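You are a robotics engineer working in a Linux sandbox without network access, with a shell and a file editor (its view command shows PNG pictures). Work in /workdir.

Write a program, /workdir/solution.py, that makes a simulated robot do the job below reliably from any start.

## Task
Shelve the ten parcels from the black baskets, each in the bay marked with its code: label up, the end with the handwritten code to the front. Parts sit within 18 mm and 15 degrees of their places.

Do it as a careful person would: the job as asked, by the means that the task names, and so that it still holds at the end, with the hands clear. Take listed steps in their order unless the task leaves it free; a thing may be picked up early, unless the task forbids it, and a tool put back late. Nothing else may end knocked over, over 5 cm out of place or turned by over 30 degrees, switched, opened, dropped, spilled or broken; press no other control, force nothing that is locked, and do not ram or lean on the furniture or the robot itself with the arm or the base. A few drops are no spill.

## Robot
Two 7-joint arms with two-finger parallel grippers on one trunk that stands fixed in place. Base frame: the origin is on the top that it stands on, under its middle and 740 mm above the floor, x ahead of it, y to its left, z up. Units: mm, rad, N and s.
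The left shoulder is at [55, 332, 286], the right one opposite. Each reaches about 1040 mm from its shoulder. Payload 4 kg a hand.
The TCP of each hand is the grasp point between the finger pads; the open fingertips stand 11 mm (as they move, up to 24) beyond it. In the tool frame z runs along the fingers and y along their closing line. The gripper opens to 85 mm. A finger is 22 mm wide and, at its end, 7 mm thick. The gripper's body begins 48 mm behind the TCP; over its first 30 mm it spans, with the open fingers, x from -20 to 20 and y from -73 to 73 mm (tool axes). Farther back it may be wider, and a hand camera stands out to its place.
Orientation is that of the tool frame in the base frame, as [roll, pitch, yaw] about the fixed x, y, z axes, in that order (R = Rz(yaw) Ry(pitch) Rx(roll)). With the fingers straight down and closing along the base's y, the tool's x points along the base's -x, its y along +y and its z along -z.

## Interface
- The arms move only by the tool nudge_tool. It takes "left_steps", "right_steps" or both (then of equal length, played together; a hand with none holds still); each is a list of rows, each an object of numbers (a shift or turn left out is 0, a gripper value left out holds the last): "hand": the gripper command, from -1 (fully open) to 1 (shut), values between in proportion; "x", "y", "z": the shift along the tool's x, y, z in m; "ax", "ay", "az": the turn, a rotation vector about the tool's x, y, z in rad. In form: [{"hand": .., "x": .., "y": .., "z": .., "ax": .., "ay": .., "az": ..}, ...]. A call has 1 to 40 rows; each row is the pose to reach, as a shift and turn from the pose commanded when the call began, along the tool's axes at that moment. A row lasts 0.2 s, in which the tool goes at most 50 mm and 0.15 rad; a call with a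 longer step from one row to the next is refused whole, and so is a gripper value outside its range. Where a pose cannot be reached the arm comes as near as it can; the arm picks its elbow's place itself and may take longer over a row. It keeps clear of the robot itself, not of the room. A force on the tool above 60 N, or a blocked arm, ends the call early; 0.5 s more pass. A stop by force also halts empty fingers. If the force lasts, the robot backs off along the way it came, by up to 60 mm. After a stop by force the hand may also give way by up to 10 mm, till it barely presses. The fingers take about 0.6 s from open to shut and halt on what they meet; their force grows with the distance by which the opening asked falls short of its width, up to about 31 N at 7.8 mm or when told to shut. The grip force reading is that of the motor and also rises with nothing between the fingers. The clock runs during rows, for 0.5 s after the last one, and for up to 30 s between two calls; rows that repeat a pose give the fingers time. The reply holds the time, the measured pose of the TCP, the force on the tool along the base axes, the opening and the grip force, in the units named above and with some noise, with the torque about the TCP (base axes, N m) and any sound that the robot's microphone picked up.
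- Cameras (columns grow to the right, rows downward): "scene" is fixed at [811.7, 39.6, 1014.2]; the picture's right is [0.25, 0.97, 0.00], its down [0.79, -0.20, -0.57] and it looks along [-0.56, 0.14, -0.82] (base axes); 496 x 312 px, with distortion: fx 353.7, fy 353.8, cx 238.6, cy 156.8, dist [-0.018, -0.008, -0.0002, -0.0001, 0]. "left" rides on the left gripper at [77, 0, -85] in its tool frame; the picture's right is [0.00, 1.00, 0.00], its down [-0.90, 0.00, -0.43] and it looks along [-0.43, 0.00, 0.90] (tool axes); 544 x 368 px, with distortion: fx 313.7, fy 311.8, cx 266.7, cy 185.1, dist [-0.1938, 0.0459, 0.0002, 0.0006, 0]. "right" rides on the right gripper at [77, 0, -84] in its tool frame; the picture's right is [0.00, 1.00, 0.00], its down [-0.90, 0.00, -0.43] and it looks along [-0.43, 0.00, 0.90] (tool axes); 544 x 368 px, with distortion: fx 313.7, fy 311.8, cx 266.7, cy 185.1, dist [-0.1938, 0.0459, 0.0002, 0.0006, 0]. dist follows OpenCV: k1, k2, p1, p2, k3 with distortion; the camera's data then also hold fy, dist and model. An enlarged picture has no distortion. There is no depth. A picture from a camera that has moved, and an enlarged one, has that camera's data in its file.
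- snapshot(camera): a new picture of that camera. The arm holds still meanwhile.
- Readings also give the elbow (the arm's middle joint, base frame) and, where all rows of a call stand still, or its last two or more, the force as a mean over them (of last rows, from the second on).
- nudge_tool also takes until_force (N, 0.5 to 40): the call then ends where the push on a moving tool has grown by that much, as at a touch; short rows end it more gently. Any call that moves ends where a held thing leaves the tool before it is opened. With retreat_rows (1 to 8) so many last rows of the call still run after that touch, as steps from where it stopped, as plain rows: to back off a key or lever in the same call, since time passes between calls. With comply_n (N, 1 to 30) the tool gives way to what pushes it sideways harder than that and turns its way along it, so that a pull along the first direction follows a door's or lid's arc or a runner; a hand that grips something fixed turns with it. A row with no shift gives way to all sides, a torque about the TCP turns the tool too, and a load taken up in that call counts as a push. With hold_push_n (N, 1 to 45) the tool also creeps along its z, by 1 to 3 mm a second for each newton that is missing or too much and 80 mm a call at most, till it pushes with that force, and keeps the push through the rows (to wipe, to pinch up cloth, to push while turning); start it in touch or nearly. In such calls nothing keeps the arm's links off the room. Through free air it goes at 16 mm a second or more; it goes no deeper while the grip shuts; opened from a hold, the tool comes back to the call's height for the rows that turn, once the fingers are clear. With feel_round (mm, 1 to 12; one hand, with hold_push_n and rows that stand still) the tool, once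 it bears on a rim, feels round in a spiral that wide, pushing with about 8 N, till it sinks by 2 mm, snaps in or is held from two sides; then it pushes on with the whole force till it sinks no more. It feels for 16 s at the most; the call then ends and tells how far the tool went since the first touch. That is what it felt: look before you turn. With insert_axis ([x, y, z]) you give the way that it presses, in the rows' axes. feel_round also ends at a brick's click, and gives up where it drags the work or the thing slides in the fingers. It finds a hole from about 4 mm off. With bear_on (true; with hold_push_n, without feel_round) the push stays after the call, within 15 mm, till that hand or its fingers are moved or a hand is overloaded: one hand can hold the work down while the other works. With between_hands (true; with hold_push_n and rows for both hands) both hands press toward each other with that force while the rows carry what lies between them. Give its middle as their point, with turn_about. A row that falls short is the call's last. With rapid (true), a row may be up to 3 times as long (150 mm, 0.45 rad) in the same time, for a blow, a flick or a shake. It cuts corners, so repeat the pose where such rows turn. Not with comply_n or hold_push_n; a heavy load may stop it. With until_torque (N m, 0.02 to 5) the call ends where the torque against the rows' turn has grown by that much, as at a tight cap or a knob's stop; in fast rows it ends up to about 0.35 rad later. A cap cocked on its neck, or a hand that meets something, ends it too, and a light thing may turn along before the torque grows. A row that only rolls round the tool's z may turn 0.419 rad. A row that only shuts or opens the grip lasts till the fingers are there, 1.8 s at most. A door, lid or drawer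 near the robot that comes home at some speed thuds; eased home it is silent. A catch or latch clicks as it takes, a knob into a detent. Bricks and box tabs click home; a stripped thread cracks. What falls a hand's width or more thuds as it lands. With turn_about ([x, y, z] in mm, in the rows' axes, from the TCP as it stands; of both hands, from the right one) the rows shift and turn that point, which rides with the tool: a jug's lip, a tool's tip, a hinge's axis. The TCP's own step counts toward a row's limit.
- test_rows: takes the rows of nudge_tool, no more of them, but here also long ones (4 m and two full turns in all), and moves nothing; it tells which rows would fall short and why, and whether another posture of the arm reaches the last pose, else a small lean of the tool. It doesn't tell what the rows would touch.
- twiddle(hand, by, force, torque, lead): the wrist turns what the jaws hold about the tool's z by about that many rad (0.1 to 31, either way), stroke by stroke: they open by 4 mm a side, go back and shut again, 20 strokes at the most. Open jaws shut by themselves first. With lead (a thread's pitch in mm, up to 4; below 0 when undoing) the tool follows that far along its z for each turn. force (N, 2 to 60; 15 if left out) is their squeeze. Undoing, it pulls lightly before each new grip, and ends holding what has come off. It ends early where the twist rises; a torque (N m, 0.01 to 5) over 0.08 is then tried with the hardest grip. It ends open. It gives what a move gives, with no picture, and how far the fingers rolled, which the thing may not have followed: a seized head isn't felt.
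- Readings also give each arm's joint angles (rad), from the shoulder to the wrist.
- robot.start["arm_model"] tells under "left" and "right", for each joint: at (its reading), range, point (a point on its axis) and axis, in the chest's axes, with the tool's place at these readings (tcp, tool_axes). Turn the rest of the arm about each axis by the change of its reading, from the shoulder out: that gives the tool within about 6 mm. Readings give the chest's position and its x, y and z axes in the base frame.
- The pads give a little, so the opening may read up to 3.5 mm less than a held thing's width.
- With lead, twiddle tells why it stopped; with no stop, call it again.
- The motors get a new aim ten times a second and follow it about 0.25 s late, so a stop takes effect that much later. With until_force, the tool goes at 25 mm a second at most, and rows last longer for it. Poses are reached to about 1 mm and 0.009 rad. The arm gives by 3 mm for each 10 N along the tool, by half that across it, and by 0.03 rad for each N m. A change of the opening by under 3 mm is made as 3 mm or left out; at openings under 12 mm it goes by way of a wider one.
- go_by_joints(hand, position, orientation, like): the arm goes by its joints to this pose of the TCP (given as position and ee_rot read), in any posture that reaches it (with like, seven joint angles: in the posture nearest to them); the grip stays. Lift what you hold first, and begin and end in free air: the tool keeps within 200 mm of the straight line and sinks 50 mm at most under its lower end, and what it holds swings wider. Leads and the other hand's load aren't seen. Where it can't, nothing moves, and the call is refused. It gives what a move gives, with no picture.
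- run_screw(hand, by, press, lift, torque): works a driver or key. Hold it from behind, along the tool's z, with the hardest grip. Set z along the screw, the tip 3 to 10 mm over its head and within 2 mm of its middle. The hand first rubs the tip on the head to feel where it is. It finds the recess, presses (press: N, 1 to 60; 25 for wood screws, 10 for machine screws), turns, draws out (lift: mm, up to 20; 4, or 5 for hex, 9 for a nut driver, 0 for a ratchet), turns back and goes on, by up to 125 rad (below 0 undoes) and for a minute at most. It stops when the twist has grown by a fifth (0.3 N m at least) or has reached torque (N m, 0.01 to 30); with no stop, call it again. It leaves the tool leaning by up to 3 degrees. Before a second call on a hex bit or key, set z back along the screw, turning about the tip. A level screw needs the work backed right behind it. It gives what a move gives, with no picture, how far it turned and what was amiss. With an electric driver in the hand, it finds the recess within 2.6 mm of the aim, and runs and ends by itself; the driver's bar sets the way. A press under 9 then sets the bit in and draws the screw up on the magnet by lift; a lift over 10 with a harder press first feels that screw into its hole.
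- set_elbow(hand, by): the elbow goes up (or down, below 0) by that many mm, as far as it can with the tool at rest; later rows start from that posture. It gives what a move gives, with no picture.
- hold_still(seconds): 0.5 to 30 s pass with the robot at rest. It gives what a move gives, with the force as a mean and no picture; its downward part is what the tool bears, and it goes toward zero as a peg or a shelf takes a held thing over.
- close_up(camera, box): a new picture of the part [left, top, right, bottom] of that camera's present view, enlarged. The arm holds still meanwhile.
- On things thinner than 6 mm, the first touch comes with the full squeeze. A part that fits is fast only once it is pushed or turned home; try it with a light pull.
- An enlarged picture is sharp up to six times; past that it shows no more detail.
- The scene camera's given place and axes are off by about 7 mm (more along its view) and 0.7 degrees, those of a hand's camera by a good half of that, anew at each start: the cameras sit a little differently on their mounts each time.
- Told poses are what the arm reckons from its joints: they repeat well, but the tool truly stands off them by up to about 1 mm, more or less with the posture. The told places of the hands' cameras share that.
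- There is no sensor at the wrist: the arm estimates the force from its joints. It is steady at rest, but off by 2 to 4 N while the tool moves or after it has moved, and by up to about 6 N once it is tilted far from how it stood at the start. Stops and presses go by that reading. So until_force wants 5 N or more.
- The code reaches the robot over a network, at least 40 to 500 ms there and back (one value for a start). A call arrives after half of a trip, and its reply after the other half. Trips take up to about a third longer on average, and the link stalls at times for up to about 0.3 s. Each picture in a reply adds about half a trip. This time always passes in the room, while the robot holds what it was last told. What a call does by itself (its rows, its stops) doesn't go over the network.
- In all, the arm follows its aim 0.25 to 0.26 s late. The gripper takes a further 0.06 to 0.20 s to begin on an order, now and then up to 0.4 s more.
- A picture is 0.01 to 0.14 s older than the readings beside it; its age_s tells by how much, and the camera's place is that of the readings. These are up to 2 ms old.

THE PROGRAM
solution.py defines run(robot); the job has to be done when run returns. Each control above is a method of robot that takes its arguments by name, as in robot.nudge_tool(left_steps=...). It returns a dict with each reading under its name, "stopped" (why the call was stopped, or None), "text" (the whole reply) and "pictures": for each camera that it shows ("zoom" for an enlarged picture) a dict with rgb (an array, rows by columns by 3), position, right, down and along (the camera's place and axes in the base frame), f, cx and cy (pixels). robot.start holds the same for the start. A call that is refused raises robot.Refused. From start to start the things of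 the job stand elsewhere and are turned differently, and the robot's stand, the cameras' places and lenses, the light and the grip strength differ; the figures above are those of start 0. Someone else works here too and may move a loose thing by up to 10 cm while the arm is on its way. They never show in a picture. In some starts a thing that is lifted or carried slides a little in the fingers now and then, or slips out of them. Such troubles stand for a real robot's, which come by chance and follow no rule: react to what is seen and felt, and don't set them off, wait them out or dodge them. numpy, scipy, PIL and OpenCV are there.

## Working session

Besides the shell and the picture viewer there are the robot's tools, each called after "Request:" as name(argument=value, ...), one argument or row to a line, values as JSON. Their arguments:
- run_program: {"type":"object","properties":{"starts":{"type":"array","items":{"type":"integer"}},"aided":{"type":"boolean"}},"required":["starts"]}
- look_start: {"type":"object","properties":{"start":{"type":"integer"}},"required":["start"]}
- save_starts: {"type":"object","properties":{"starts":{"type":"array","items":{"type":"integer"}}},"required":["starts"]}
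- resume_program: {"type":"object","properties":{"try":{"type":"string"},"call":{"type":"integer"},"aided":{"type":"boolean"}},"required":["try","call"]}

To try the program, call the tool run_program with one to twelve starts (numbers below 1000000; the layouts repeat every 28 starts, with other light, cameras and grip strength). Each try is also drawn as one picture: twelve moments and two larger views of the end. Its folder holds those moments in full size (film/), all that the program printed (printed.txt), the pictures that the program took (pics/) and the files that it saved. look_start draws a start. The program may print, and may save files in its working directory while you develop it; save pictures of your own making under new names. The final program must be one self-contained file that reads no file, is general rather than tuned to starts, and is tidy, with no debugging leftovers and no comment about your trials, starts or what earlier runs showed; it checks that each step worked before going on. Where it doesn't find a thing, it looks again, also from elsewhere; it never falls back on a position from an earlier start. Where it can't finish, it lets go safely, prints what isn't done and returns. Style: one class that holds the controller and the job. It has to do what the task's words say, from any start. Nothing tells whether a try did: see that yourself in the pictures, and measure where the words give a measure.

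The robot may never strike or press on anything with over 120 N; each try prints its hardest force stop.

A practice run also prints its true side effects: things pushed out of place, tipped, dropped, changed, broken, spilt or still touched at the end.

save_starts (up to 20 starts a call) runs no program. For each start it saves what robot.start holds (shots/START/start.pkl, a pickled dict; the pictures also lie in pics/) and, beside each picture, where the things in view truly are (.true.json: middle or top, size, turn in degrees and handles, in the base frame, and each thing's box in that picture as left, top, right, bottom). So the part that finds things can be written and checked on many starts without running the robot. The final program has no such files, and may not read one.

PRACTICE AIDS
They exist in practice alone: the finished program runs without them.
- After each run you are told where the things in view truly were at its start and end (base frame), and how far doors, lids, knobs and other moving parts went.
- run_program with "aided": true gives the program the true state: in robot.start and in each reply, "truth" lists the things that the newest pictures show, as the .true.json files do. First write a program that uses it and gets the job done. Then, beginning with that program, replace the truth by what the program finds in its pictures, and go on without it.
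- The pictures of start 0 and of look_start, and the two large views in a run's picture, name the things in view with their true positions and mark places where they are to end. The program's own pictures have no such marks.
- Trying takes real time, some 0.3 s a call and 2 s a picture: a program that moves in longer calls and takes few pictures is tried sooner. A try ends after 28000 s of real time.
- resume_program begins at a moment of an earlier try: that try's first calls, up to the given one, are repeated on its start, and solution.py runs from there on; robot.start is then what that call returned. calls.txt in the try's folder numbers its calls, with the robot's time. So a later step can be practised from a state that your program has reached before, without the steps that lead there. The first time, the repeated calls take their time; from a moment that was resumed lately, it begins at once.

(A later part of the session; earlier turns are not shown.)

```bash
        for side in (100, -100):
            self.aim(front + axes @ [180, side, 250], self.rack.yaw, 0.7)
            views.append(self.snapshot())
            close += [self.close_up(views[-1], front + axes @ [-back, side, height], 150) for back, height, _ in TIERS]
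        self.bays = []
        for (back, height, shelf), column in itertools.product(TIERS, range(BAYS_PER_TIER)):
            offset = np.array([-back, BAY_PITCH * (column - (BAYS_PER_TIER - 1) / 2), height])
            for view in close + views:
                tag = self.align(view, view.red, self.tag_pattern(0.5), 0.5, front + axes @ offset,
                                 axes @ TAG_AXES, [0, 1], (2.5, 1.5))
                if tag.seen > 0.99 and tag.score > 0.5:
                    self.bays.append(SimpleNamespace(
                        centre=tag.centre, axes=tag.axes, offset=offset, shelf=shelf, portrait=view,
                        code=self.read_digits(view, tag.centre, tag.axes, (19, 35))))
                    break
            else:
                return None
        return close + views

    def find_rack(self, y):
        """Look for the rack with each arm in turn, the one nearer to y first. Gives the pictures of the tags."""
        hands = [("left", "right"), ("right", "left")]
        for working, self.hand in hands if y > 0 else hands[::-1]:
            self.park()
            self.hand = working
            foot = self.arm_foot()[1]
            for offset in (0, 120, -120):
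                self.aim(np.array([580, np.clip(y, foot - 100, foot + 100) + offset, 380]), 0.0, 0.4)
                view = self.snapshot()
                score, front, yaw = self.find_tag_rows(view)
                if score > 0.25:
                    self.rack = SimpleNamespace(front=front, yaw=yaw)
                    views = self.read_tags()
                    if views:
                        return views + [view]
                    self.rack = None
        return None

    def sideways(self, point):
        """The camera's yaw that suits the arm over a point: outward beside the rack, forward over it."""
        aside = point[1] - self.rack.front[1]
        return np.pi / 2 * np.sign(aside) if abs(aside) > 200 else 0.0

    def overview(self, point):
        """A picture from high over a point."""
        yaw = self.sideways(point)
        self.aim(np.r_[point[:2], 430] + 10 * heading(yaw)[:, 0], yaw, -0.25)
        return self.snapshot()

    def lookouts(self, near):
        """Points over the whole of the work, the nearest first."""
        points = [np.array([x, self.rack.front[1] + y, USUAL_TOP])
                  for x, y in [(280, -130), (280, 130), (430, 0), *itertools.product((130, 340), (-500, -300, 300, 500))]]
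        return sorted(points, key=lambda point: np.linalg.norm(point - near))

'''+basket+'''    def meet_parcels(self, whole, near):
        """Take a portrait from straight above of each new label round a point. Gives the pictures."""
        labels = self.find_labels(whole, np.r_[near[:2], USUAL_TOP], 260)
        middle = min(labels, key=lambda label: np.linalg.norm((label.centre - near)[:2]), default=None)
        views = [whole]
        for label in sorted(labels, key=lambda label: (label is middle, label.centre[0])):
            if any(np.linalg.norm((label.centre - p.centre)[:2]) < 35 for p in self.parcels):
                continue
            self.aim(np.r_[label.centre[:2], 290], 0.0 if label is middle else self.sideways(near), -0.2)
            views.append(self.snapshot())
            close = self.close_up(views[-1], label.centre, 105)
            for seen in self.find_labels(close, label.centre, 70):
                if np.linalg.norm(seen.centre - label.centre) < 25:
                    self.parcels.append(SimpleNamespace(
                        centre=seen.centre, axes=seen.axes, label_width=seen.width, portrait=close,
                        size=np.array([115.0, 56.0, 70.0]), located=True, tries=0))
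        return views

'''+between("    def track(","    def match_codes(")+'''    def match_codes(self):
        """Give each parcel the bay whose tag is most like its code; forget those that are in doubt."""
        sure = [p for p in self.parcels if p.parallax > 0.2]
        scores = np.reshape([self.likeness(p.code, bay.code) for p in sure for bay in self.bays], (-1, len(self.bays)))
        self.parcels = []
        for row, column in zip(*optimize.linear_sum_assignment(-scores)):
            if scores[row, column] > 0.8:
                sure[row].bay = self.bays[column]
                self.parcels.append(sure[row])

    def survey(self, shift):
        """Find rack, baskets and parcels, and which parcel goes where. shift moves the first looks aside."""
        self.rack, self.baskets, self.parcels, self.mount = None, [], [], np.zeros(6)
        rack_views = self.find_rack(self.middle_of_work(self.robot.start["pictures"].values()) + shift)
        if not rack_views:
            return
        views, sights = [], []
        for side in (-1, 1):
            near = self.rack.front + [shift - 160, side * 380, 0]
            for _ in range(3):
                whole = self.overview(near)
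                basket = self.find_basket(whole, near)
                if basket is None or np.linalg.norm((basket.centre - near)[:2]) < 50:
                    break
                near = basket.centre
            sights.append((whole, near))
            views += self.meet_parcels(whole, near)
        for near in self.lookouts(near):
            if len(self.parcels) < PARCEL_COUNT:
                views += self.meet_parcels(self.overview(near), near)
        for blurs in ((5, 2.5, 1.2), (1.2,)):
            self.calibrate(views, rack_views, blurs)
        self.fit_rack()
        for whole, near in sights:
            self.note_basket(whole, near)
        for parcel in self.parcels:
            self.describe(parcel)
        self.match_codes()

'''
survey=survey.replace('''        for parcel, before in zip(self.parcels, ranges):
            parcel.label_width *= np.linalg.norm(parcel.centre - self.camera(parcel.portrait)[0]) / before
''','''        for parcel, track, before in zip(self.parcels, tracks, ranges):
            parcel.label_width *= np.linalg.norm(parcel.centre - self.camera(parcel.portrait)[0]) / before
            rays = [(view.place - parcel.centre) / np.linalg.norm(view.place - parcel.centre) for view, _ in track]
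            parcel.parallax = np.linalg.norm(np.ptp(rays, axis=0))
''')
survey=survey.replace("return SimpleNamespace(centre=fit.centre, yaw=yaw_of(fit.axes), score=hits[0][0])\n",'''return SimpleNamespace(centre=fit.centre, yaw=yaw_of(fit.axes))

    def note_basket(self, view, near):
        basket = self.find_basket(view, near)
        if basket:
            self.baskets = [b for b in self.baskets if np.linalg.norm(b.centre - basket.centre) > 200] + [basket]
''')
rest=open('/dev/stdin').read() if False else ''
out=head+helpers+cls+arm+pictures+search+align+labels+tags+survey
out=out.replace("def as_view(self, picture, calibrated=True):","def as_view(self, picture):").replace(", calibrated=calibrated,\n",",\n")
out=out.replace('''        mount = self.mount if view.calibrated else np.zeros(6)
        return view.place + view.axes @ mount[:3], view.axes @ turn(mount[3:])''','''        return view.place + view.axes @ self.mount[:3], view.axes @ turn(self.mount[3:])''')
open('dev/part1.py','w').write(out)
E
cat > dev/part2.py <<'E'
    # ------------------------------------------------------------------ keeping track

    def fit_label(self, parcel, view, free, pose, blurs=(4, 2.5, 1.2)):
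        return self.align(view, view.paper, parcel.texture, TEXTURE_STEP, *pose, free, blurs, print_on)

    def refresh(self, parcel, view):
        """Take the parcel's pose from a close picture, if its label shows near where it was thought to be."""
        fit = self.fit_label(parcel, view, FLAT, (parcel.centre, parcel.axes))
        fit = self.fit_label(parcel, view, FREE, (fit.centre, fit.axes), (2.5, 1.2))
        if fit.score < 0.93 or fit.seen < 0.7:
            return False
        if fit.axes[2, 2] > np.cos(0.06):
            fit = self.fit_label(parcel, view, FLAT + [2], (fit.centre, levelled(fit.axes)), (1.2,))
        parcel.centre, parcel.axes = fit.centre, fit.axes
        return True

    def recognise(self, view, near):
        """Take the poses of all parcels whose labels show level and upward round a point."""
        eye = self.camera(view)[0]
        for height in (USUAL_TOP, 160):
            for label in self.find_labels(view, np.r_[near[:2], height], 260):
                fits = [self.fit_label(p, view, FLAT + [2], (eye + (label.centre - eye) * p.label_width / label.width,
                                                             label.axes), (1.2,)) for p in self.parcels]
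                parcel, fit = max(zip(self.parcels, fits), key=lambda pair: pair[1].score)
                if fit.score > 0.88:
                    tops = np.array([BASKET_FLOOR] + [shelf for _, _, shelf in TIERS]) + parcel.size[2]
                    top = min([*tops[abs(tops - fit.centre[2]) < 10], fit.centre[2]], key=lambda z: z not in tops)
                    parcel.centre, parcel.axes, parcel.located = cast(eye, fit.centre, top), fit.axes, True

    def stray_cardboard(self, view, centre, span):
        """The largest patch of cardboard that no located parcel explains, as points on the plane through centre."""
        step, eye = 2.0, self.camera(view)[0]
        points = grid(centre, np.eye(3), (2 * span, 2 * span), step)
        brown, inside = self.sample(view, self.cardboard(view), points)
        mask = ((brown > 0.14) & inside & (abs(points[..., 1] - self.rack.front[1]) < 600)).astype(np.uint8)
        for parcel in self.parcels:
            if parcel.located:
                shadow = cast(eye, parcel.centre + self.corners(parcel, 3) @ parcel.axes.T, centre[2])
                cv2.fillConvexPoly(mask, cv2.convexHull(np.int32((shadow - points[0, 0])[:, 1::-1] / step + 0.5)), 0)
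        mask = cv2.morphologyEx(mask, cv2.MORPH_OPEN, np.ones((3, 3)))
        patches = ndimage.label(cv2.dilate(mask, np.ones((31, 31))))[0] * mask
        areas = np.bincount(patches[mask > 0], minlength=1) * step ** 2
        return points[patches == areas.argmax()] if areas.max() > 700 else None

    def fit_box(self, size, sights, middle, starts):
        """The middle and axes of the box whose outline agrees best with the patches seen: (view, points)."""
        corners = np.array(list(itertools.product((-0.5, 0.5), repeat=3))) * size
        ways = np.array([heading(yaw)[0] for yaw in np.radians(range(0, 360, 10))]).T
        bounds = [(self.camera(view)[0], points[0, 2], (points @ ways).max(axis=0) + 1) for view, points in sights]

        def misses(values, axes):
            points = values[:3] + corners @ (turn(values[3:] / 50) @ axes).T
            over = np.ravel([(cast(eye, points, height) @ ways).max(axis=0) - far for eye, height, far in bounds])
            return np.where(over > 0, 0.4 * over, over)

        fits = [(optimize.least_squares(misses, np.r_[middle, 0, 0, 0], args=(axes,), loss="arctan", f_scale=3,
                                        x_scale=5, max_nfev=60), axes) for axes in starts]
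        fit, axes = min(fits, key=lambda pair: pair[0].cost)
        return fit.x[:3], turn(fit.x[3:] / 50) @ axes

    def inspect(self, parcel, near):
        """Look from all sides at a parcel that has tumbled, and take its pose from its outline and its label."""
        under = [b[5] for b in self.low_blocks() if clearance(np.r_[near[:2], -50][None], b)[0] < 0]
        near, sights = np.r_[near[:2], max(under) + 35], []
        for yaw in self.bearing(near) + np.radians([-135, -45, 45, 135]):
            if self.aim(near + heading(yaw) @ [105, 0, 215], yaw, 0.1):
                view = self.snapshot()
                sights.append((view, self.stray_cardboard(view, near, 130)))
        sights = [sight for sight in sights if sight[1] is not None]
        if len(sights) < 2:
            return
        lying = (np.eye(3), turn([np.pi / 2, 0, 0]), turn([0, np.pi / 2, 0]))
        middle, box = self.fit_box(parcel.size, sights, near,
                                   [heading(yaw) @ axes for yaw in np.radians(range(0, 180, 30)) for axes in lying])
        faces = []
        for roll, flip in itertools.product(range(4), range(2)):
            axes = box @ turn([roll * np.pi / 2, 0, 0]) @ heading(flip * np.pi)
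            centre = middle + axes[:, 2] * parcel.size[2 - roll % 2] / 2
            facing = [axes[:, 2] @ (view.place - centre) / np.linalg.norm(view.place - centre) for view, _ in sights]
            score = max([self.fit_label(parcel, view, FREE, (centre, axes)).score
                         for (view, _), cosine in zip(sights, facing) if cosine > 0.25], default=0)
            faces.append((score if score > 0.7 else -max(facing) - roll % 2 - 1, axes))
        middle, axes = self.fit_box(parcel.size, sights, middle, [max(faces, key=lambda face: face[0])[1]])
        if abs(axes[2]).max() > np.cos(0.08):
            axes = levelled(axes)
        parcel.centre, parcel.axes, parcel.located = middle + axes[:, 2] * parcel.size[2] / 2, axes, True

    def look_for(self, parcel, near):
        """Find a parcel that is not where it was thought to be: first near a point, then all over the work."""
        parcel.located = False
        self.set_gap(FULL_GAP)
        for point in [near] + self.lookouts(near):
            view = self.overview(point)
            self.recognise(view, point)
            if self.sideways(point):
                self.note_basket(view, point)
            for _ in range(2):
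                stray = None if parcel.located else self.stray_cardboard(view, np.r_[point[:2], USUAL_TOP], 300)
                if stray is None:
                    break
                offset, point = np.linalg.norm((stray.mean(axis=0) - view.place)[:2]), stray.mean(axis=0)
                if offset < 50:
                    break
                view = self.overview(point)
                self.recognise(view, point)
            if not parcel.located and stray is not None:
                self.inspect(parcel, point)
            if parcel.located:
                return

    def seat(self, parcel):
        """How the parcel sits in the hand, as its pose in the tool frame; None if its label doesn't show there."""
        view, (position, axes), hits = self.snapshot(), self.pose(), []
        image, pattern = [cv2.GaussianBlur(a, (0, 0), 1.2) for a in (view.paper, parcel.texture)]
        size = np.multiply(pattern.shape, TEXTURE_STEP) + [80, 4]
        for pitch, height in itertools.product(np.radians(range(-48, 49, 8)), range(-26, 23, 4)):
            plane = axes @ FLIP @ turn([0, pitch, 0])
            centre = position + plane[:, 2] * height
            strip = print_on(self.sample(view, image, grid(centre, plane, size, TEXTURE_STEP))[0])
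            score = cv2.matchTemplate(cv2.GaussianBlur(strip, (0, 0), 1.2), pattern, cv2.TM_CCOEFF_NORMED)
            peak = np.unravel_index(score.argmax(), score.shape) - (np.array(score.shape) - 1) / 2
            hits.append((score.max(), centre + plane[:, :2] @ peak * TEXTURE_STEP, plane))
        fit = self.fit_label(parcel, view, IN_GRIP, max(hits, key=lambda hit: hit[0])[1:], (2, 1.2))
        return ((fit.centre - position) @ axes, axes.T @ fit.axes) if fit.score > 0.85 else None

    def goal(self, parcel):
        """The parcel's pose in its bay: in the middle, and a little off the back rim."""
        ahead = 0.25 * (BAY_DEPTH - parcel.size[0]) / 2 - BAY_SETBACK
        offset = parcel.bay.offset * [1, 1, 0] + [ahead, 0, parcel.bay.shelf + parcel.size[2]]
        return self.rack.front + heading(self.rack.yaw) @ offset, heading(self.rack.yaw)

    def in_bay(self, parcel):
        goal, goal_axes = self.goal(parcel)
        return parcel.located and np.linalg.norm(parcel.centre - goal) < 8 \
            and np.linalg.norm(rotvec(goal_axes.T @ parcel.axes)) < 0.14

    def check_rack(self):
        """Look once more at both tiers, and search for whatever is no longer in its bay."""
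        doubtful = []
        for back, _, shelf in TIERS:
            tier = self.rack.front + heading(self.rack.yaw) @ [-back - BAY_SETBACK, 0, shelf]
            self.aim(tier + heading(self.rack.yaw) @ [100, 0, 310], self.rack.yaw, 0.1)
            view = self.snapshot()
            for parcel in self.parcels:
                if parcel.bay.shelf == shelf and self.in_bay(parcel):
                    fit = self.fit_label(parcel, view, FLAT, (parcel.centre, parcel.axes))
                    if fit.score > 0.88:
                        parcel.centre, parcel.axes = fit.centre, fit.axes
                    else:
                        doubtful.append(parcel)
        for parcel in doubtful:
            self.look_for(parcel, parcel.centre)

    # ------------------------------------------------------------------ planning

    def tall_blocks(self):
        """The wall, the robot's mast and the bases of its arms."""
        return [block((ELBOW_LIMIT - 150, 0), 0, 200, 3000, 2000), block((-10, 0), 0, 50, 50, 2000)] \
            + [block(model["point"][0], 0, 100, 100, 350) for model in self.robot.start["arm_model"].values()]

    def fixed_blocks(self):
        """The table, the foot of the mast, the rack with its dividers and rims, and the baskets' walls."""
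        table = BASKET_FLOOR if self.rack else TIERS[-1][2] + DIVIDER_HEIGHT
        blocks = [block((0, 0), 0, 3000, 3000, table), block((0, 0), 0, 156, 56, 102)]
        for back, _, shelf in TIERS if self.rack else ():
            yaw, width = self.rack.yaw, BAY_PITCH * BAYS_PER_TIER
            middle = self.rack.front + heading(yaw) @ [-back - BAY_SETBACK, 0, 0]
            blocks.append(block(middle, yaw, 2 * BAY_SETBACK + 2, width + 12, shelf))
            blocks.append(block(middle - heading(yaw)[:, 0] * BAY_SETBACK, yaw, 4, width, shelf + DIVIDER_HEIGHT))
            for side in np.linspace(-width / 2, width / 2, BAYS_PER_TIER + 1):
                blocks.append(block(middle + heading(yaw)[:, 1] * side, yaw, BAY_DEPTH, 4, shelf + DIVIDER_HEIGHT))
        for basket, side in itertools.product(self.baskets, range(4)):
            yaw = basket.yaw + side * np.pi / 2
            middle = basket.centre + heading(yaw)[:, 0] * (BASKET_SIZE[side % 2] - BASKET_WALL) / 2
            blocks.append(block(middle, yaw, BASKET_WALL, BASKET_SIZE[1 - side % 2], BASKET_RIM))
        return blocks

    def low_blocks(self, but=()):
        """All that the hand can pass over, but for some parcels."""
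        return self.fixed_blocks() + [self.parcel_block(p, (p.centre, p.axes)) for p in self.parcels
                                      if p.located and not any(p is other for other in but)]

    def corners(self, parcel, margin=0):
        """Points round the parcel, in its own frame."""
        shares = itertools.product((-0.5, -0.25, 0, 0.25, 0.5), (-0.5, 0, 0.5), (-0.5, 0.5))
        return np.array(list(shares)) * (parcel.size + 2 * margin) - UP * parcel.size[2] / 2

    def parcel_block(self, parcel, pose):
        centre, axes = pose
        yaw = yaw_of(axes[:, [np.argmin(abs(axes[2]))]])
        points = self.corners(parcel) @ axes.T @ heading(yaw)
        low, high = points.min(axis=0), points.max(axis=0)
        return block(centre + heading(yaw) @ (low + high) / 2, yaw, *(high - low)[:2], centre[2] + high[2])

    def grips(self, parcel, axes, width, places):
        """Grips with these axes at each (TCP, cost), with the fingers opened more or less and off centre or not."""
        return [SimpleNamespace(at=at, axes=axes, width=width, gap=min(width + spare, FULL_GAP), aside=aside,
                                cost=cost + 3 / (spare / 2 - abs(aside)) + abs(aside) / 10, watched=False)
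                for at, cost in places
                for spare, aside in ((20, 0), (14, 0), (9, 0), (6, 0), (16, 4.5), (16, -4.5), (10, 2.5), (10, -2.5))]

    def usual_grips(self, parcel):
        """Grips from above on a parcel's sides, with its label in the camera's view."""
        places = [(np.array([along, 0, tip_reach(parcel.size[1] - 2) - depth]), ((30 - depth) / 8) ** 2 + (along / 10) ** 2)
                  for depth in (30, 26, 22, 18, 14) for along in (0, 7, -7, 14, -14, 22, -22)]
        grips = self.grips(parcel, FLIP, parcel.size[1], places)
        for grip in grips:
            grip.watched = True
        return grips

    def hands(self, grips, pose, parting=False):
        """The hand's outline for each grip on a parcel in this pose, as it comes down or as it lets go."""
        outlines = [hand_outline(g.width + 8) if parting else hand_outline(g.gap) + [0, g.aside, 0] for g in grips]
        return np.array([g.at + outline @ g.axes.T for g, outline in zip(grips, outlines)]) @ pose[1].T + pose[0]

    def waiting(self):
        return [p for p in self.parcels if p.located and p.tries < MOST_TRIES and not self.in_bay(p)]

    def plan(self):
        """The next move straight into a bay, from the order that leaves the fingers the most room; or None."""
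        ready = [p for p in self.waiting() if p.axes[2, 2] > 0.9 and p.tries % 4 < 3]
        fixed = self.low_blocks(but=ready) + self.tall_blocks()
        before = [self.parcel_block(p, (p.centre, p.axes)) for p in ready]
        after = [self.parcel_block(p, self.goal(p)) for p in ready]

        def crowding(points, blocks):
            room = clearance(points, blocks)
            return np.where(room > 0.5, np.maximum(0, 5 - room) ** 2 / 4, BLOCKED)

        tables = []
        for parcel in ready:
            grips, pose, goal = self.usual_grips(parcel), (parcel.centre, parcel.axes), self.goal(parcel)
            taking, leaving = self.hands(grips, pose), self.hands(grips, goal, parting=True)
            top = self.corners(parcel, -8)[1::2] + 12 * UP
            bodies = np.vstack([pose[0] + top @ pose[1].T, goal[0] + (top - UP * (parcel.size[2] - 15)) @ goal[1].T])
            both = np.concatenate([taking, leaving, np.broadcast_to(bodies, (len(grips), *bodies.shape))], axis=1)
            tables.append((grips, [grip.cost for grip in grips] + crowding(both, fixed).max(axis=1),
                           crowding(both, before), crowding(both, after)))

        def step(number, left):
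            """The cost and the grip of taking this parcel first of those left, and those left after it."""
            rest, gone = tuple(n for n in left if n != number), [n for n in range(len(ready)) if n not in left]
            grips, cost, unmoved, moved = tables[number]
            total = cost + unmoved[:, rest].sum(axis=1) + moved[:, gone].sum(axis=1)
            return total.min(), grips[total.argmin()], rest

        @functools.lru_cache(maxsize=None)
        def least(left):
            return min((cost + least(rest) for cost, _, rest in (step(n, left) for n in left)), default=0)

        moves = []
        for number, parcel in enumerate(ready):
            cost, grip, rest = step(number, range(len(ready)))
            if cost < BLOCKED:
                away = np.linalg.norm(parcel.centre - self.pose()[0])
                moves.append((cost + least(rest) + away / 1000, parcel, grip, self.goal(parcel)))
        return min(moves, key=lambda move: move[0])[1:] if moves else None

    def rescue_grips(self, parcel, pose, blocks):
        """The free grips on a parcel however it lies, each with the side that it can turn up; the best first."""
        upward, grips = pose[1][2], []
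        for closing, way in itertools.product((1, 2), (1, -1)):
            if abs(upward[closing]) > 0.75:
                continue
            across, vertical = way * np.eye(3)[closing], max((0, 3 - closing), key=lambda n: abs(upward[n]))
            top = np.sign(upward[vertical]) * np.eye(3)[vertical]
            side = np.cross(across, top)
            high, wide = abs(top) @ parcel.size / 2, abs(side) @ parcel.size / 2
            for lean in (0, 0.4, -0.4, 0.62, -0.62, 0.78, -0.78, 0.95, -0.95):
                turning = abs(lean) > 0.5
                offsets = [np.sign(lean) * (wide - 20)] if turning else np.linspace(-1, 1, 7) * (wide - 4)
                places = [(top * (high - sink) + side * offset - UP * parcel.size[2] / 2,
                           ((14 - sink) / 8) ** 2 + (offset / 15) ** 2 + 2 * abs(abs(lean) - 0.78 * turning))
                          for sink in (14, 8, 1, -6) for offset in offsets]
                along = -np.cos(lean) * top - np.sin(lean) * side
                axes = np.array([np.cross(across, along), across, along]).T
                for grip in self.grips(parcel, axes, parcel.size[closing], places):
                    grip.top = np.sign(lean) * side if turning else top
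                    if upward @ along < -0.5 and turns_to_go(grip.top) + turning <= turns_to_go(top):
                        grips.append(grip)
        if not grips:
            return []
        for grip, room in zip(grips, clearance(self.hands(grips, pose), blocks).min(axis=1)):
            grip.cost += max(0, 8 - room) ** 2 / 4 if room > 0 else BLOCKED
        best = {}
        for grip in sorted(grips, key=lambda grip: grip.cost + 15 * turns_to_go(grip.top)):
            if grip.cost < BLOCKED:
                best.setdefault(grip.axes.tobytes(), grip)
        return list(best.values())

    def reaches(self, pose, grip):
        position, axes = tool_pose(pose, grip)
        return all(self.posture(position + UP * rise, axes) is not None for rise in (0, 150))

    def open_places(self, parcel, grip, blocks):
        """Poses in the baskets in which this grip can set the parcel down, those with the most room first."""
        upright = np.array([np.cross(grip.axes[:, 1], grip.top), grip.axes[:, 1], grip.top])
        places = []
        for basket, along, across, yaw in itertools.product(
                self.baskets, (0, 50, -50, 100, -100), (0, 30, -30), np.radians(range(0, 360, 30))):
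            axes = heading(basket.yaw + yaw) @ upright
            middle = basket.centre + heading(basket.yaw) @ [along, across, 0]
            middle[2] = BASKET_FLOOR + abs(grip.top) @ parcel.size / 2
            pose = middle + axes[:, 2] * parcel.size[2] / 2, axes
            hand = clearance(self.hands([grip], pose, parting=True)[0], blocks).min()
            body = clearance((pose[0] + self.corners(parcel) @ axes.T) * [1, 1, 0] + UP * BASKET_RIM, blocks).min()
            if min(hand, body) > 6:
                away = np.linalg.norm(middle - parcel.centre)
                places.append((away / 50 + np.hypot(along, across) / 30 - min(hand, 20) - body - axes[0, 0], pose))
        return [pose for _, pose in sorted(places, key=lambda place: place[0])]

    def plan_rescue(self):
        """A move that brings a tumbled or hemmed-in parcel into the open, nearer to label up if it can; or None."""
        for parcel in sorted(self.waiting(), key=lambda p: (p.axes[2, 2] > 0.9, -p.centre[2])):
            pose, blocks = (parcel.centre, parcel.axes), self.low_blocks(but=[parcel]) + self.tall_blocks()
            for grip in self.rescue_grips(parcel, pose, blocks):
                if not self.reaches(pose, grip):
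                    continue
                for place in self.open_places(parcel, grip, blocks)[:40]:
                    to_go = turns_to_go(grip.top)
                    if self.reaches(place, grip) and (to_go == 0 or any(
                            turns_to_go(then.top) < to_go and self.reaches(place, then)
                            for then in self.rescue_grips(parcel, place, blocks))):
                        return parcel, grip, place
        return None

    # ------------------------------------------------------------------ handling

    def approach(self, parcel, grip):
        """The tool's pose round the parcel, and that above it with the fingertips clear of all parcels near."""
        position, axes = tool_pose((parcel.centre, parcel.axes), grip)
        position = position + axes[:, 1] * grip.aside
        clear = 42 + max(self.parcel_block(p, (p.centre, p.axes))[5] for p in self.parcels
                         if p.located and np.linalg.norm(p.centre - parcel.centre) < 125)
        rising = UP - axes[2, 1] * axes[:, 1]
        return (position, axes), (position + rising / rising[2] * (clear - position[2]), axes)

    def take(self, parcel, grip):
        """Grip the parcel. True if it is in the hand; otherwise the hand is clear and the parcel looked up anew."""
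        planned = parcel.centre, parcel.axes
        if not self.travel(*self.approach(parcel, grip)[1]):
            return False
        self.set_gap(grip.gap)
        if grip.watched and not self.refresh(parcel, self.snapshot()):
            self.look_for(parcel, planned[0])
            return False
        if np.linalg.norm(self.corners(parcel) @ (parcel.axes - planned[1]).T + parcel.centre - planned[0],
                          axis=1).max() > 6:
            return False
        around, above = self.approach(parcel, grip)
        if self.line(*above) and self.gently(*around):
            for squeeze in (5, 12):
                self.set_gap(grip.width - squeeze)
                if self.holds():
                    return True
            self.set_gap(grip.gap)
        self.line(*above)
        self.look_for(parcel, parcel.centre)
        return False

    def set_down(self, parcel, grip, first_seat, pose):
        """Carry the held parcel to a pose and lower it till it rests there. True if it does."""
        position, axes = tool_pose(pose, grip)
        if not any(self.travel(position + 36 * UP, axes) for _ in range(2) if self.holds()):
            return False
        seat = first_seat and self.seat(parcel)
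        if seat:
            # The squeezed label looks a little farther off than it is, in both pictures alike.
            bias = np.clip(first_seat[0] + grip.at @ grip.axes, -4, 4)
            axes = axes @ turn([0, rotvec(first_seat[1] @ seat[1].T)[1], 0])
            position = pose[0] - axes @ ((seat[0] - bias) * [1, 0, 1])
            self.line(position + 22 * UP, axes)
        if self.holds() and self.gently(position + 6 * UP, axes):
            self.line(position - 5 * UP, axes, 2.0, until_force=6)
        rest = self.pose()[0]
        if self.holds() and rest[2] - position[2] < (8 if seat else 25):
            return True
        self.line(rest + 40 * UP, axes)
        return False

    def move(self, parcel, grip, goal):
        """Take a parcel to a pose, or else back to where it was, and see where it ends up."""
        parcel.tries += 1
        if not self.take(parcel, grip):
            return
        seat = self.seat(parcel) if grip.watched else None
        origin, corners = (parcel.centre, parcel.axes), (self.corners(parcel) - grip.at) @ grip.axes
        parcel.located, self.load = False, np.vstack([corners, corners + [0, 0, SLIDE]])
        rest = next((pose for pose in (goal, origin) if self.holds() and self.set_down(parcel, grip, seat, pose)), None)
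        if rest is None and self.holds():
            self.gently(self.pose()[0] * [1, 1, 0], self.pose()[1])
        self.set_gap(self.gap() + 9)
        self.load = NO_LOAD
        position, axes = self.pose()
        self.line(position + 62 * UP, axes)
        if rest:
            (parcel.centre, parcel.axes), parcel.located = rest, True
        if not (rest and grip.watched and self.refresh(parcel, self.snapshot())):
            self.look_for(parcel, position)

    def run(self):
        for shift in (0, 45):
            if len(self.parcels) < PARCEL_COUNT:
                self.survey(shift)
        for _ in range(3):
            while move := self.plan() or self.plan_rescue():
                self.move(*move)
            if self.parcels:
                self.check_rack()
            if not self.waiting():
                break
        self.park()
        undone = PARCEL_COUNT - sum(map(self.in_bay, self.parcels))
        if undone:
            print(f"Not done: {undone} of the {PARCEL_COUNT} parcels are not in their bays.")


def run(robot):
    ParcelShelver(robot).run()
E
sed -i 's/^NO_LOAD = /BLOCKED = 100.0  # the cost of a grip that would touch something\nNO_LOAD = /' dev/part1.py
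cat dev/part1.py dev/part2.py > dev/core.py; rm dev/part1.py dev/part2.py
cat > dev/dbg.py <<'E'


# ---- development wrapper
import pickle, time, traceback
class Spy:
    def __init__(s, robot):
        s.r=robot; s.start=robot.start; s.Refused=robot.Refused; s.calls=[]; s.f=open('trace.txt','w'); s.n=0; s.t=0
    def note(s,*a): print(*a,file=s.f,flush=True)
    def __getattr__(s,name):
        def call(**kw):
            try: r=getattr(s.r,name)(**kw)
            except s.Refused as e: s.note('  REFUSED',name,e); s.calls.append((name,kw,e.args)); raise
            s.n+=1; s.calls.append((name,kw,r)); s.t=r.get('t',s.t)
            h='left' if 'left_steps' in kw or kw.get('hand')=='left' else 'right'
            if h+'_position' in r and name not in('snapshot','close_up'):
                extra=[l for l in r['text'].split('\n') if not l.startswith(('t:','left_','right_','chest','stopped')) and 'joints allow' not in l]
                s.note(f"  #{s.n} t{s.t:.0f} {name[:5]} n{len(kw.get(h+'_steps',[]))}",r[h+'_position'],'q',np.round(r[h+'_joint angles'],1).tolist(),'ex',r[h+'_elbow'][0],'gap',r[h+'_finger_gap'],r[h+'_finger_force'],'F',r[h+'_ft_force'],'STOP '+str(r['stopped']).split(';')[0][8:] if r['stopped'] else '',*extra)
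            else: s.note(f'  #{s.n} {name}')
            return r
        return call
def short(v):
    if isinstance(v,np.ndarray):
        if v.shape==(3,3): return 'R'+str(np.degrees(Rotation.from_matrix(v).as_euler('xyz')).round(1).tolist())
        return str(v.round(1).tolist()) if v.size<9 else 'arr%d'%len(v)
    if isinstance(v,SimpleNamespace):
        if hasattr(v,'tries'): return 'P'+getattr(v,'name','')+short(v.centre)+short(v.axes)+('' if v.located else '?')
        if hasattr(v,'rgb'): return 'view'
        return '{'+' '.join(k+'='+short(x) for k,x in vars(v).items())+'}'
    if isinstance(v,(list,tuple)): return '('+' '.join(short(x) for x in v[:12])+')'
    if isinstance(v,(float,np.floating)): return f'{v:.2f}'
    return str(v)
def traced(job,spy):
    import warnings;warnings.simplefilter('ignore',UserWarning)
    for name in 'middle_of_work find_tag_rows find_basket match_codes plan plan_rescue refresh seat take set_down look_for inspect fit_box stray_cardboard swing check_rack'.split():
        def wrap_(f,name=name):
            def g(*a,**k):
                t=time.process_time();r=f(*a,**k);t=time.process_time()-t
                if name=='match_codes':
                    for p in job.parcels:
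                        i=[b is p.bay for b in job.bays].index(True);p.name=('7-','4-')[i//5]+str(i%5+1);spy.note('   ',short(p),short(p.size),short(p.parallax),short(job.likeness(p.code,p.bay.code)))
                    spy.note('   ',short(job.rack),short(job.mount*[1,1,1,57,57,57]));r=len(job.parcels)
                spy.note(name,*[short(x) for x in a[:1] if isinstance(x,SimpleNamespace)],'->',short(r),f'cpu{t:.0f}' if t>3 else '');return r
            return g
        setattr(job,name,wrap_(getattr(job,name)))
def run(robot):
    spy=Spy(robot);job=ParcelShelver(spy);traced(job,spy)
    if 'sabotage' in globals(): sabotage(job,spy)
    try: job.run()
    except Exception: traceback.print_exc(file=spy.f);print('CRASH',traceback.format_exc()[-300:])
    spy.f.close()
    pickle.dump((robot.start,spy.calls),open('calls.pkl','wb'))
    print('tries',sum(p.tries for p in job.parcels))
E
cat > tmp/ev.py <<'E'
import sys,re,glob
for d in sorted(glob.glob(f'/workdir/runs/{sys.argv[1]}_*')):
    L=open(d+'/trace.txt').read().split('\n');print('==',d.split('/')[-1],'min elbow x',min(float(m) for m in re.findall(r' ex (\S+)',' '.join(L))),'swings',sum(l.startswith('swing') for l in L),[l[12:] for l in L if l.startswith('match_codes')],[l[23:27] for l in L if l.startswith('find_tag')])
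    first=None
    for i,l in enumerate(L):
        touch='as much as was asked' in l
        bad=('STOP' in l and not touch) or (touch and not any(x.startswith('set_down') and 'True' in x for x in L[i+1:i+2])) or 'REFUSED' in l or re.match(r'(refresh|swing|take|set_down).*False',l) or re.match(r'(seat).*-> None',l) or l.startswith(('look_for','Trace','inspect','SAB')) or (l.startswith('plan_rescue') and 'None' not in l) or 'out of reach' in l or 'leant' in l or 'sound' in l or 'heard' in l or 'thud' in l
        if bad: print(i,re.sub(r' q \[.*?\] ex \S+| F \[.*?\]','',l)[:int(sys.argv[2]) if len(sys.argv)>2 else 150])
        m=re.match(r'seat P(\S-\S).*-> \(\[(.*?)\] R\[(.*?)\]',l)
        if l.startswith('take'): first=None
        if m:
            v=eval('['+m[2]+','+m[3]+']')
            if first and max(abs(a-b) for a,b in zip([*v[:3],v[4]],[*first[:3],first[4]]))>2.5: print(i,'  slid',m[1],[round(a-b) for a,b in zip([*v[:3],v[4]],[*first[:3],first[4]])])
            first=v
E
cat dev/core.py dev/dbg.py > solution.py; python3 -c "import solution"; cat > tmp/h.py <<'E'
import sys,pickle,json;sys.path.insert(0,'dev')
from core import *
o=[]
for i in range(28):
    st=pickle.load(open(f'shots/{i}/start.pkl','rb'));T=json.load(open(f'shots/{i}/pics/000_scene.true.json'))['things']
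    o.append((int(np.mean([t['centre'][1] for t in T if 'parcel' in t['name']])),int(ParcelShelver(SimpleNamespace(start=st)).middle_of_work(st['pictures'].values()))))
print(o)
E
python3 tmp/h.py
```

```text
[(252, 240), (246, 237), (-346, -366), (-252, -251), (264, 258), (-338, -361), (255, 228), (-303, -309), (258, 249), (-367, -370), (-341, -348), (241, 238), (276, 276), (244, 240), (-347, -357), (-345, -357), (264, 258), (-349, -375), (-247, -267), (-301, -339), (-243, -270), (-345, -366), (-329, -348), (-367, -387), (250, 246), (-321, -324), (274, 279), (-356, -351)]
```

Request:
run_program(
  starts=[4,6,10],
)

```text
start 4: the program ran to its end; ended at 479 s after 239 calls; force stops 0; side effects: none; picture: runs/015_start4/film.png
truly, at the start (base frame, mm): coded parcel middle [383.0, -145.0, 35.0], turned 97.0 degrees; coded parcel middle [378.0, -52.0, 28.0], turned -88.0 degrees; coded parcel middle [266.0, -111.0, 39.0], turned -172.0 degrees; coded parcel middle [137.0, -160.0, 32.0], turned -176.0 degrees; coded parcel middle [148.0, -73.0, 27.0], turned 93.0 degrees; coded parcel middle [335.0, 601.0, 37.0], turned -83.0 degrees; coded parcel middle [334.0, 689.0, 33.0], turned 105.0 degrees; coded parcel middle [216.0, 636.0, 30.0], turned 8.0 degrees; coded parcel middle [106.0, 583.0, 36.0], turned 98.0 degrees; coded parcel middle [97.0, 675.0, 26.0], turned -89.0 degrees; sorting basket middle [266.0, -109.0, 17.0], turned 95.0 degrees; sorting basket middle [216.0, 638.0, 17.0], turned 95.0 degrees
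truly, at the end (base frame, mm): coded parcel middle [216.0, 250.0, 166.0], turned 88.0 degrees; coded parcel middle [359.0, 406.0, 64.0], turned 91.0 degrees; coded parcel middle [358.0, 172.0, 75.0], turned 89.0 degrees; coded parcel middle [219.0, 95.0, 163.0], turned 89.0 degrees; coded parcel middle [357.0, 249.0, 63.0], turned 91.0 degrees; coded parcel middle [217.0, 406.0, 168.0], turned 89.0 degrees; coded parcel middle [358.0, 94.0, 69.0], turned 89.0 degrees; coded parcel middle [217.0, 172.0, 161.0], turned 91.0 degrees; coded parcel middle [358.0, 328.0, 72.0], turned 90.0 degrees; coded parcel middle [219.0, 329.0, 157.0], turned 88.0 degrees; sorting basket middle [216.0, 638.0, 17.0], turned 95.0 degrees; label feeder middle [194.0, -925.0, 38.0], turned 90.0 degrees
tries 12

start 6: the program ran to its end; ended at 522 s after 246 calls; force stops 0; side effects: none; picture: runs/015_start6/film.png
truly, at the start (base frame, mm): coded parcel middle [364.0, -155.0, 35.0], turned 96.0 degrees; coded parcel middle [360.0, -62.0, 28.0], turned -89.0 degrees; coded parcel middle [247.0, -121.0, 39.0], turned -173.0 degrees; coded parcel middle [138.0, -175.0, 32.0], turned -82.0 degrees; coded parcel middle [130.0, -82.0, 27.0], turned 92.0 degrees; coded parcel middle [294.0, 547.0, 37.0], turned -108.0 degrees; coded parcel middle [346.0, 626.0, 33.0], turned 164.0 degrees; coded parcel middle [201.0, 629.0, 30.0], turned -17.0 degrees; coded parcel middle [100.0, 635.0, 36.0], turned -98.0 degrees; coded parcel middle [109.0, 714.0, 26.0], turned -114.0 degrees; sorting basket middle [247.0, -119.0, 17.0], turned 94.0 degrees; sorting basket middle [201.0, 631.0, 17.0], turned 70.0 degrees
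truly, at the end (base frame, mm): coded parcel middle [216.0, 249.0, 166.0], turned 89.0 degrees; coded parcel middle [357.0, 405.0, 64.0], turned 90.0 degrees; coded parcel middle [356.0, 171.0, 75.0], turned 89.0 degrees; coded parcel middle [220.0, 93.0, 163.0], turned 89.0 degrees; coded parcel middle [358.0, 249.0, 63.0], turned 91.0 degrees; coded parcel middle [217.0, 405.0, 168.0], turned 90.0 degrees; coded parcel middle [358.0, 94.0, 69.0], turned 90.0 degrees; coded parcel middle [217.0, 170.0, 161.0], turned 91.0 degrees; coded parcel middle [357.0, 328.0, 72.0], turned 89.0 degrees; coded parcel middle [218.0, 327.0, 157.0], turned 89.0 degrees; sorting basket middle [201.0, 631.0, 17.0], turned 70.0 degrees; label feeder middle [194.0, -925.0, 38.0], turned 90.0 degrees
tries 12

start 10: the program ran to its end; ended at 462 s after 257 calls; force stops 0; side effects: none; picture: runs/015_start10/film.png
truly, at the start (base frame, mm): coded parcel middle [316.0, -758.0, 35.0], turned 80.0 degrees; coded parcel middle [339.0, -668.0, 28.0], turned -105.0 degrees; coded parcel middle [214.0, -692.0, 39.0], turned 171.0 degrees; coded parcel middle [86.0, -697.0, 32.0], turned -115.0 degrees; coded parcel middle [113.0, -620.0, 27.0], turned 76.0 degrees; coded parcel middle [378.0, -51.0, 37.0], turned -93.0 degrees; coded parcel middle [387.0, 42.0, 33.0], turned 81.0 degrees; coded parcel middle [266.0, 4.0, 30.0], turned -2.0 degrees; coded parcel middle [171.0, -33.0, 36.0], turned -17.0 degrees; coded parcel middle [155.0, 62.0, 26.0], turned -99.0 degrees; sorting basket middle [266.0, 6.0, 17.0], turned 85.0 degrees; sorting basket middle [215.0, -690.0, 17.0], turned 78.0 degrees
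truly, at the end (base frame, mm): coded parcel middle [217.0, -350.0, 166.0], turned 89.0 degrees; coded parcel middle [358.0, -194.0, 64.0], turned 91.0 degrees; coded parcel middle [356.0, -427.0, 75.0], turned 89.0 degrees; coded parcel middle [218.0, -505.0, 163.0], turned 89.0 degrees; coded parcel middle [356.0, -350.0, 63.0], turned 91.0 degrees; coded parcel middle [217.0, -193.0, 168.0], turned 89.0 degrees; coded parcel middle [359.0, -505.0, 69.0], turned 90.0 degrees; coded parcel middle [216.0, -428.0, 161.0], turned 92.0 degrees; coded parcel middle [357.0, -272.0, 72.0], turned 89.0 degrees; coded parcel middle [219.0, -272.0, 157.0], turned 89.0 degrees; sorting basket middle [215.0, -690.0, 17.0], turned 78.0 degrees
tries 13
```

```bash
cd /workdir && ls && ls runs 2>/dev/null | tail -5; cat tmp/ev.py; cat dev/dbg.py; wc -l dev/core.py
```

```text
dev
pics
runs
shots
solution.py
start0
tmp
014_start7
014_start8
015_start10
015_start4
015_start6
import sys,re,glob
for d in sorted(glob.glob(f'/workdir/runs/{sys.argv[1]}_*')):
    L=open(d+'/trace.txt').read().split('\n');print('==',d.split('/')[-1],'min elbow x',min(float(m) for m in re.findall(r' ex (\S+)',' '.join(L))),'swings',sum(l.startswith('swing') for l in L),[l[12:] for l in L if l.startswith('match_codes')],[l[23:27] for l in L if l.startswith('find_tag')])
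    first=None
    for i,l in enumerate(L):
        touch='as much as was asked' in l
        bad=('STOP' in l and not touch) or (touch and not any(x.startswith('set_down') and 'True' in x for x in L[i+1:i+2])) or 'REFUSED' in l or re.match(r'(refresh|swing|take|set_down).*False',l) or re.match(r'(seat).*-> None',l) or l.startswith(('look_for','Trace','inspect','SAB')) or (l.startswith('plan_rescue') and 'None' not in l) or 'out of reach' in l or 'leant' in l or 'sound' in l or 'heard' in l or 'thud' in l
        if bad: print(i,re.sub(r' q \[.*?\] ex \S+| F \[.*?\]','',l)[:int(sys.argv[2]) if len(sys.argv)>2 else 150])
        m=re.match(r'seat P(\S-\S).*-> \(\[(.*?)\] R\[(.*?)\]',l)
        if l.startswith('take'): first=None
        if m:
            v=eval('['+m[2]+','+m[3]+']')
            if first and max(abs(a-b) for a,b in zip([*v[:3],v[4]],[*first[:3],first[4]]))>2.5: print(i,'  slid',m[1],[round(a-b) for a,b in zip([*v[:3],v[4]],[*first[:3],first[4]])])
            first=v


# ---- development wrapper
import pickle, time, traceback
class Spy:
    def __init__(s, robot):
        s.r=robot; s.start=robot.start; s.Refused=robot.Refused; s.calls=[]; s.f=open('trace.txt','w'); s.n=0; s.t=0
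    def note(s,*a): print(*a,file=s.f,flush=True)
    def __getattr__(s,name):
        def call(**kw):
            try: r=getattr(s.r,name)(**kw)
            except s.Refused as e: s.note('  REFUSED',name,e); s.calls.append((name,kw,e.args)); raise
            s.n+=1; s.calls.append((name,kw,r)); s.t=r.get('t',s.t)
            h='left' if 'left_steps' in kw or kw.get('hand')=='left' else 'right'
            if h+'_position' in r and name not in('snapshot','close_up'):
                extra=[l for l in r['text'].split('\n') if not l.startswith(('t:','left_','right_','chest','stopped')) and 'joints allow' not in l]
                s.note(f"  #{s.n} t{s.t:.0f} {name[:5]} n{len(kw.get(h+'_steps',[]))}",r[h+'_position'],'q',np.round(r[h+'_joint angles'],1).tolist(),'ex',r[h+'_elbow'][0],'gap',r[h+'_finger_gap'],r[h+'_finger_force'],'F',r[h+'_ft_force'],'STOP '+str(r['stopped']).split(';')[0][8:] if r['stopped'] else '',*extra)
            else: s.note(f'  #{s.n} {name}')
            return r
        return call
def short(v):
    if isinstance(v,np.ndarray):
        if v.shape==(3,3): return 'R'+str(np.degrees(Rotation.from_matrix(v).as_euler('xyz')).round(1).tolist())
        return str(v.round(1).tolist()) if v.size<9 else 'arr%d'%len(v)
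    if isinstance(v,SimpleNamespace):
        if hasattr(v,'tries'): return 'P'+getattr(v,'name','')+short(v.centre)+short(v.axes)+('' if v.located else '?')
        if hasattr(v,'rgb'): return 'view'
        return '{'+' '.join(k+'='+short(x) for k,x in vars(v).items())+'}'
    if isinstance(v,(list,tuple)): return '('+' '.join(short(x) for x in v[:12])+')'
    if isinstance(v,(float,np.floating)): return f'{v:.2f}'
    return str(v)
def traced(job,spy):
    import warnings;warnings.simplefilter('ignore',UserWarning)
    for name in 'middle_of_work find_tag_rows find_basket match_codes plan plan_rescue refresh seat take set_down look_for inspect fit_box stray_cardboard swing check_rack'.split():
        def wrap_(f,name=name):
            def g(*a,**k):
                t=time.process_time();r=f(*a,**k);t=time.process_time()-t
                if name=='match_codes':
                    for p in job.parcels:
                        i=[b is p.bay for b in job.bays].index(True);p.name=('7-','4-')[i//5]+str(i%5+1);spy.note('   ',short(p),short(p.size),short(p.parallax),short(job.likeness(p.code,p.bay.code)))
                    spy.note('   ',short(job.rack),short(job.mount*[1,1,1,57,57,57]));r=len(job.parcels)
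                spy.note(name,*[short(x) for x in a[:1] if isinstance(x,SimpleNamespace)],'->',short(r),f'cpu{t:.0f}' if t>3 else '');return r
            return g
        setattr(job,name,wrap_(getattr(job,name)))
def run(robot):
    spy=Spy(robot);job=ParcelShelver(spy);traced(job,spy)
    if 'sabotage' in globals(): sabotage(job,spy)
    try: job.run()
    except Exception: traceback.print_exc(file=spy.f);print('CRASH',traceback.format_exc()[-300:])
    spy.f.close()
    pickle.dump((robot.start,spy.calls),open('calls.pkl','wb'))
    print('tries',sum(p.tries for p in job.parcels))
1178 dev/core.py
```

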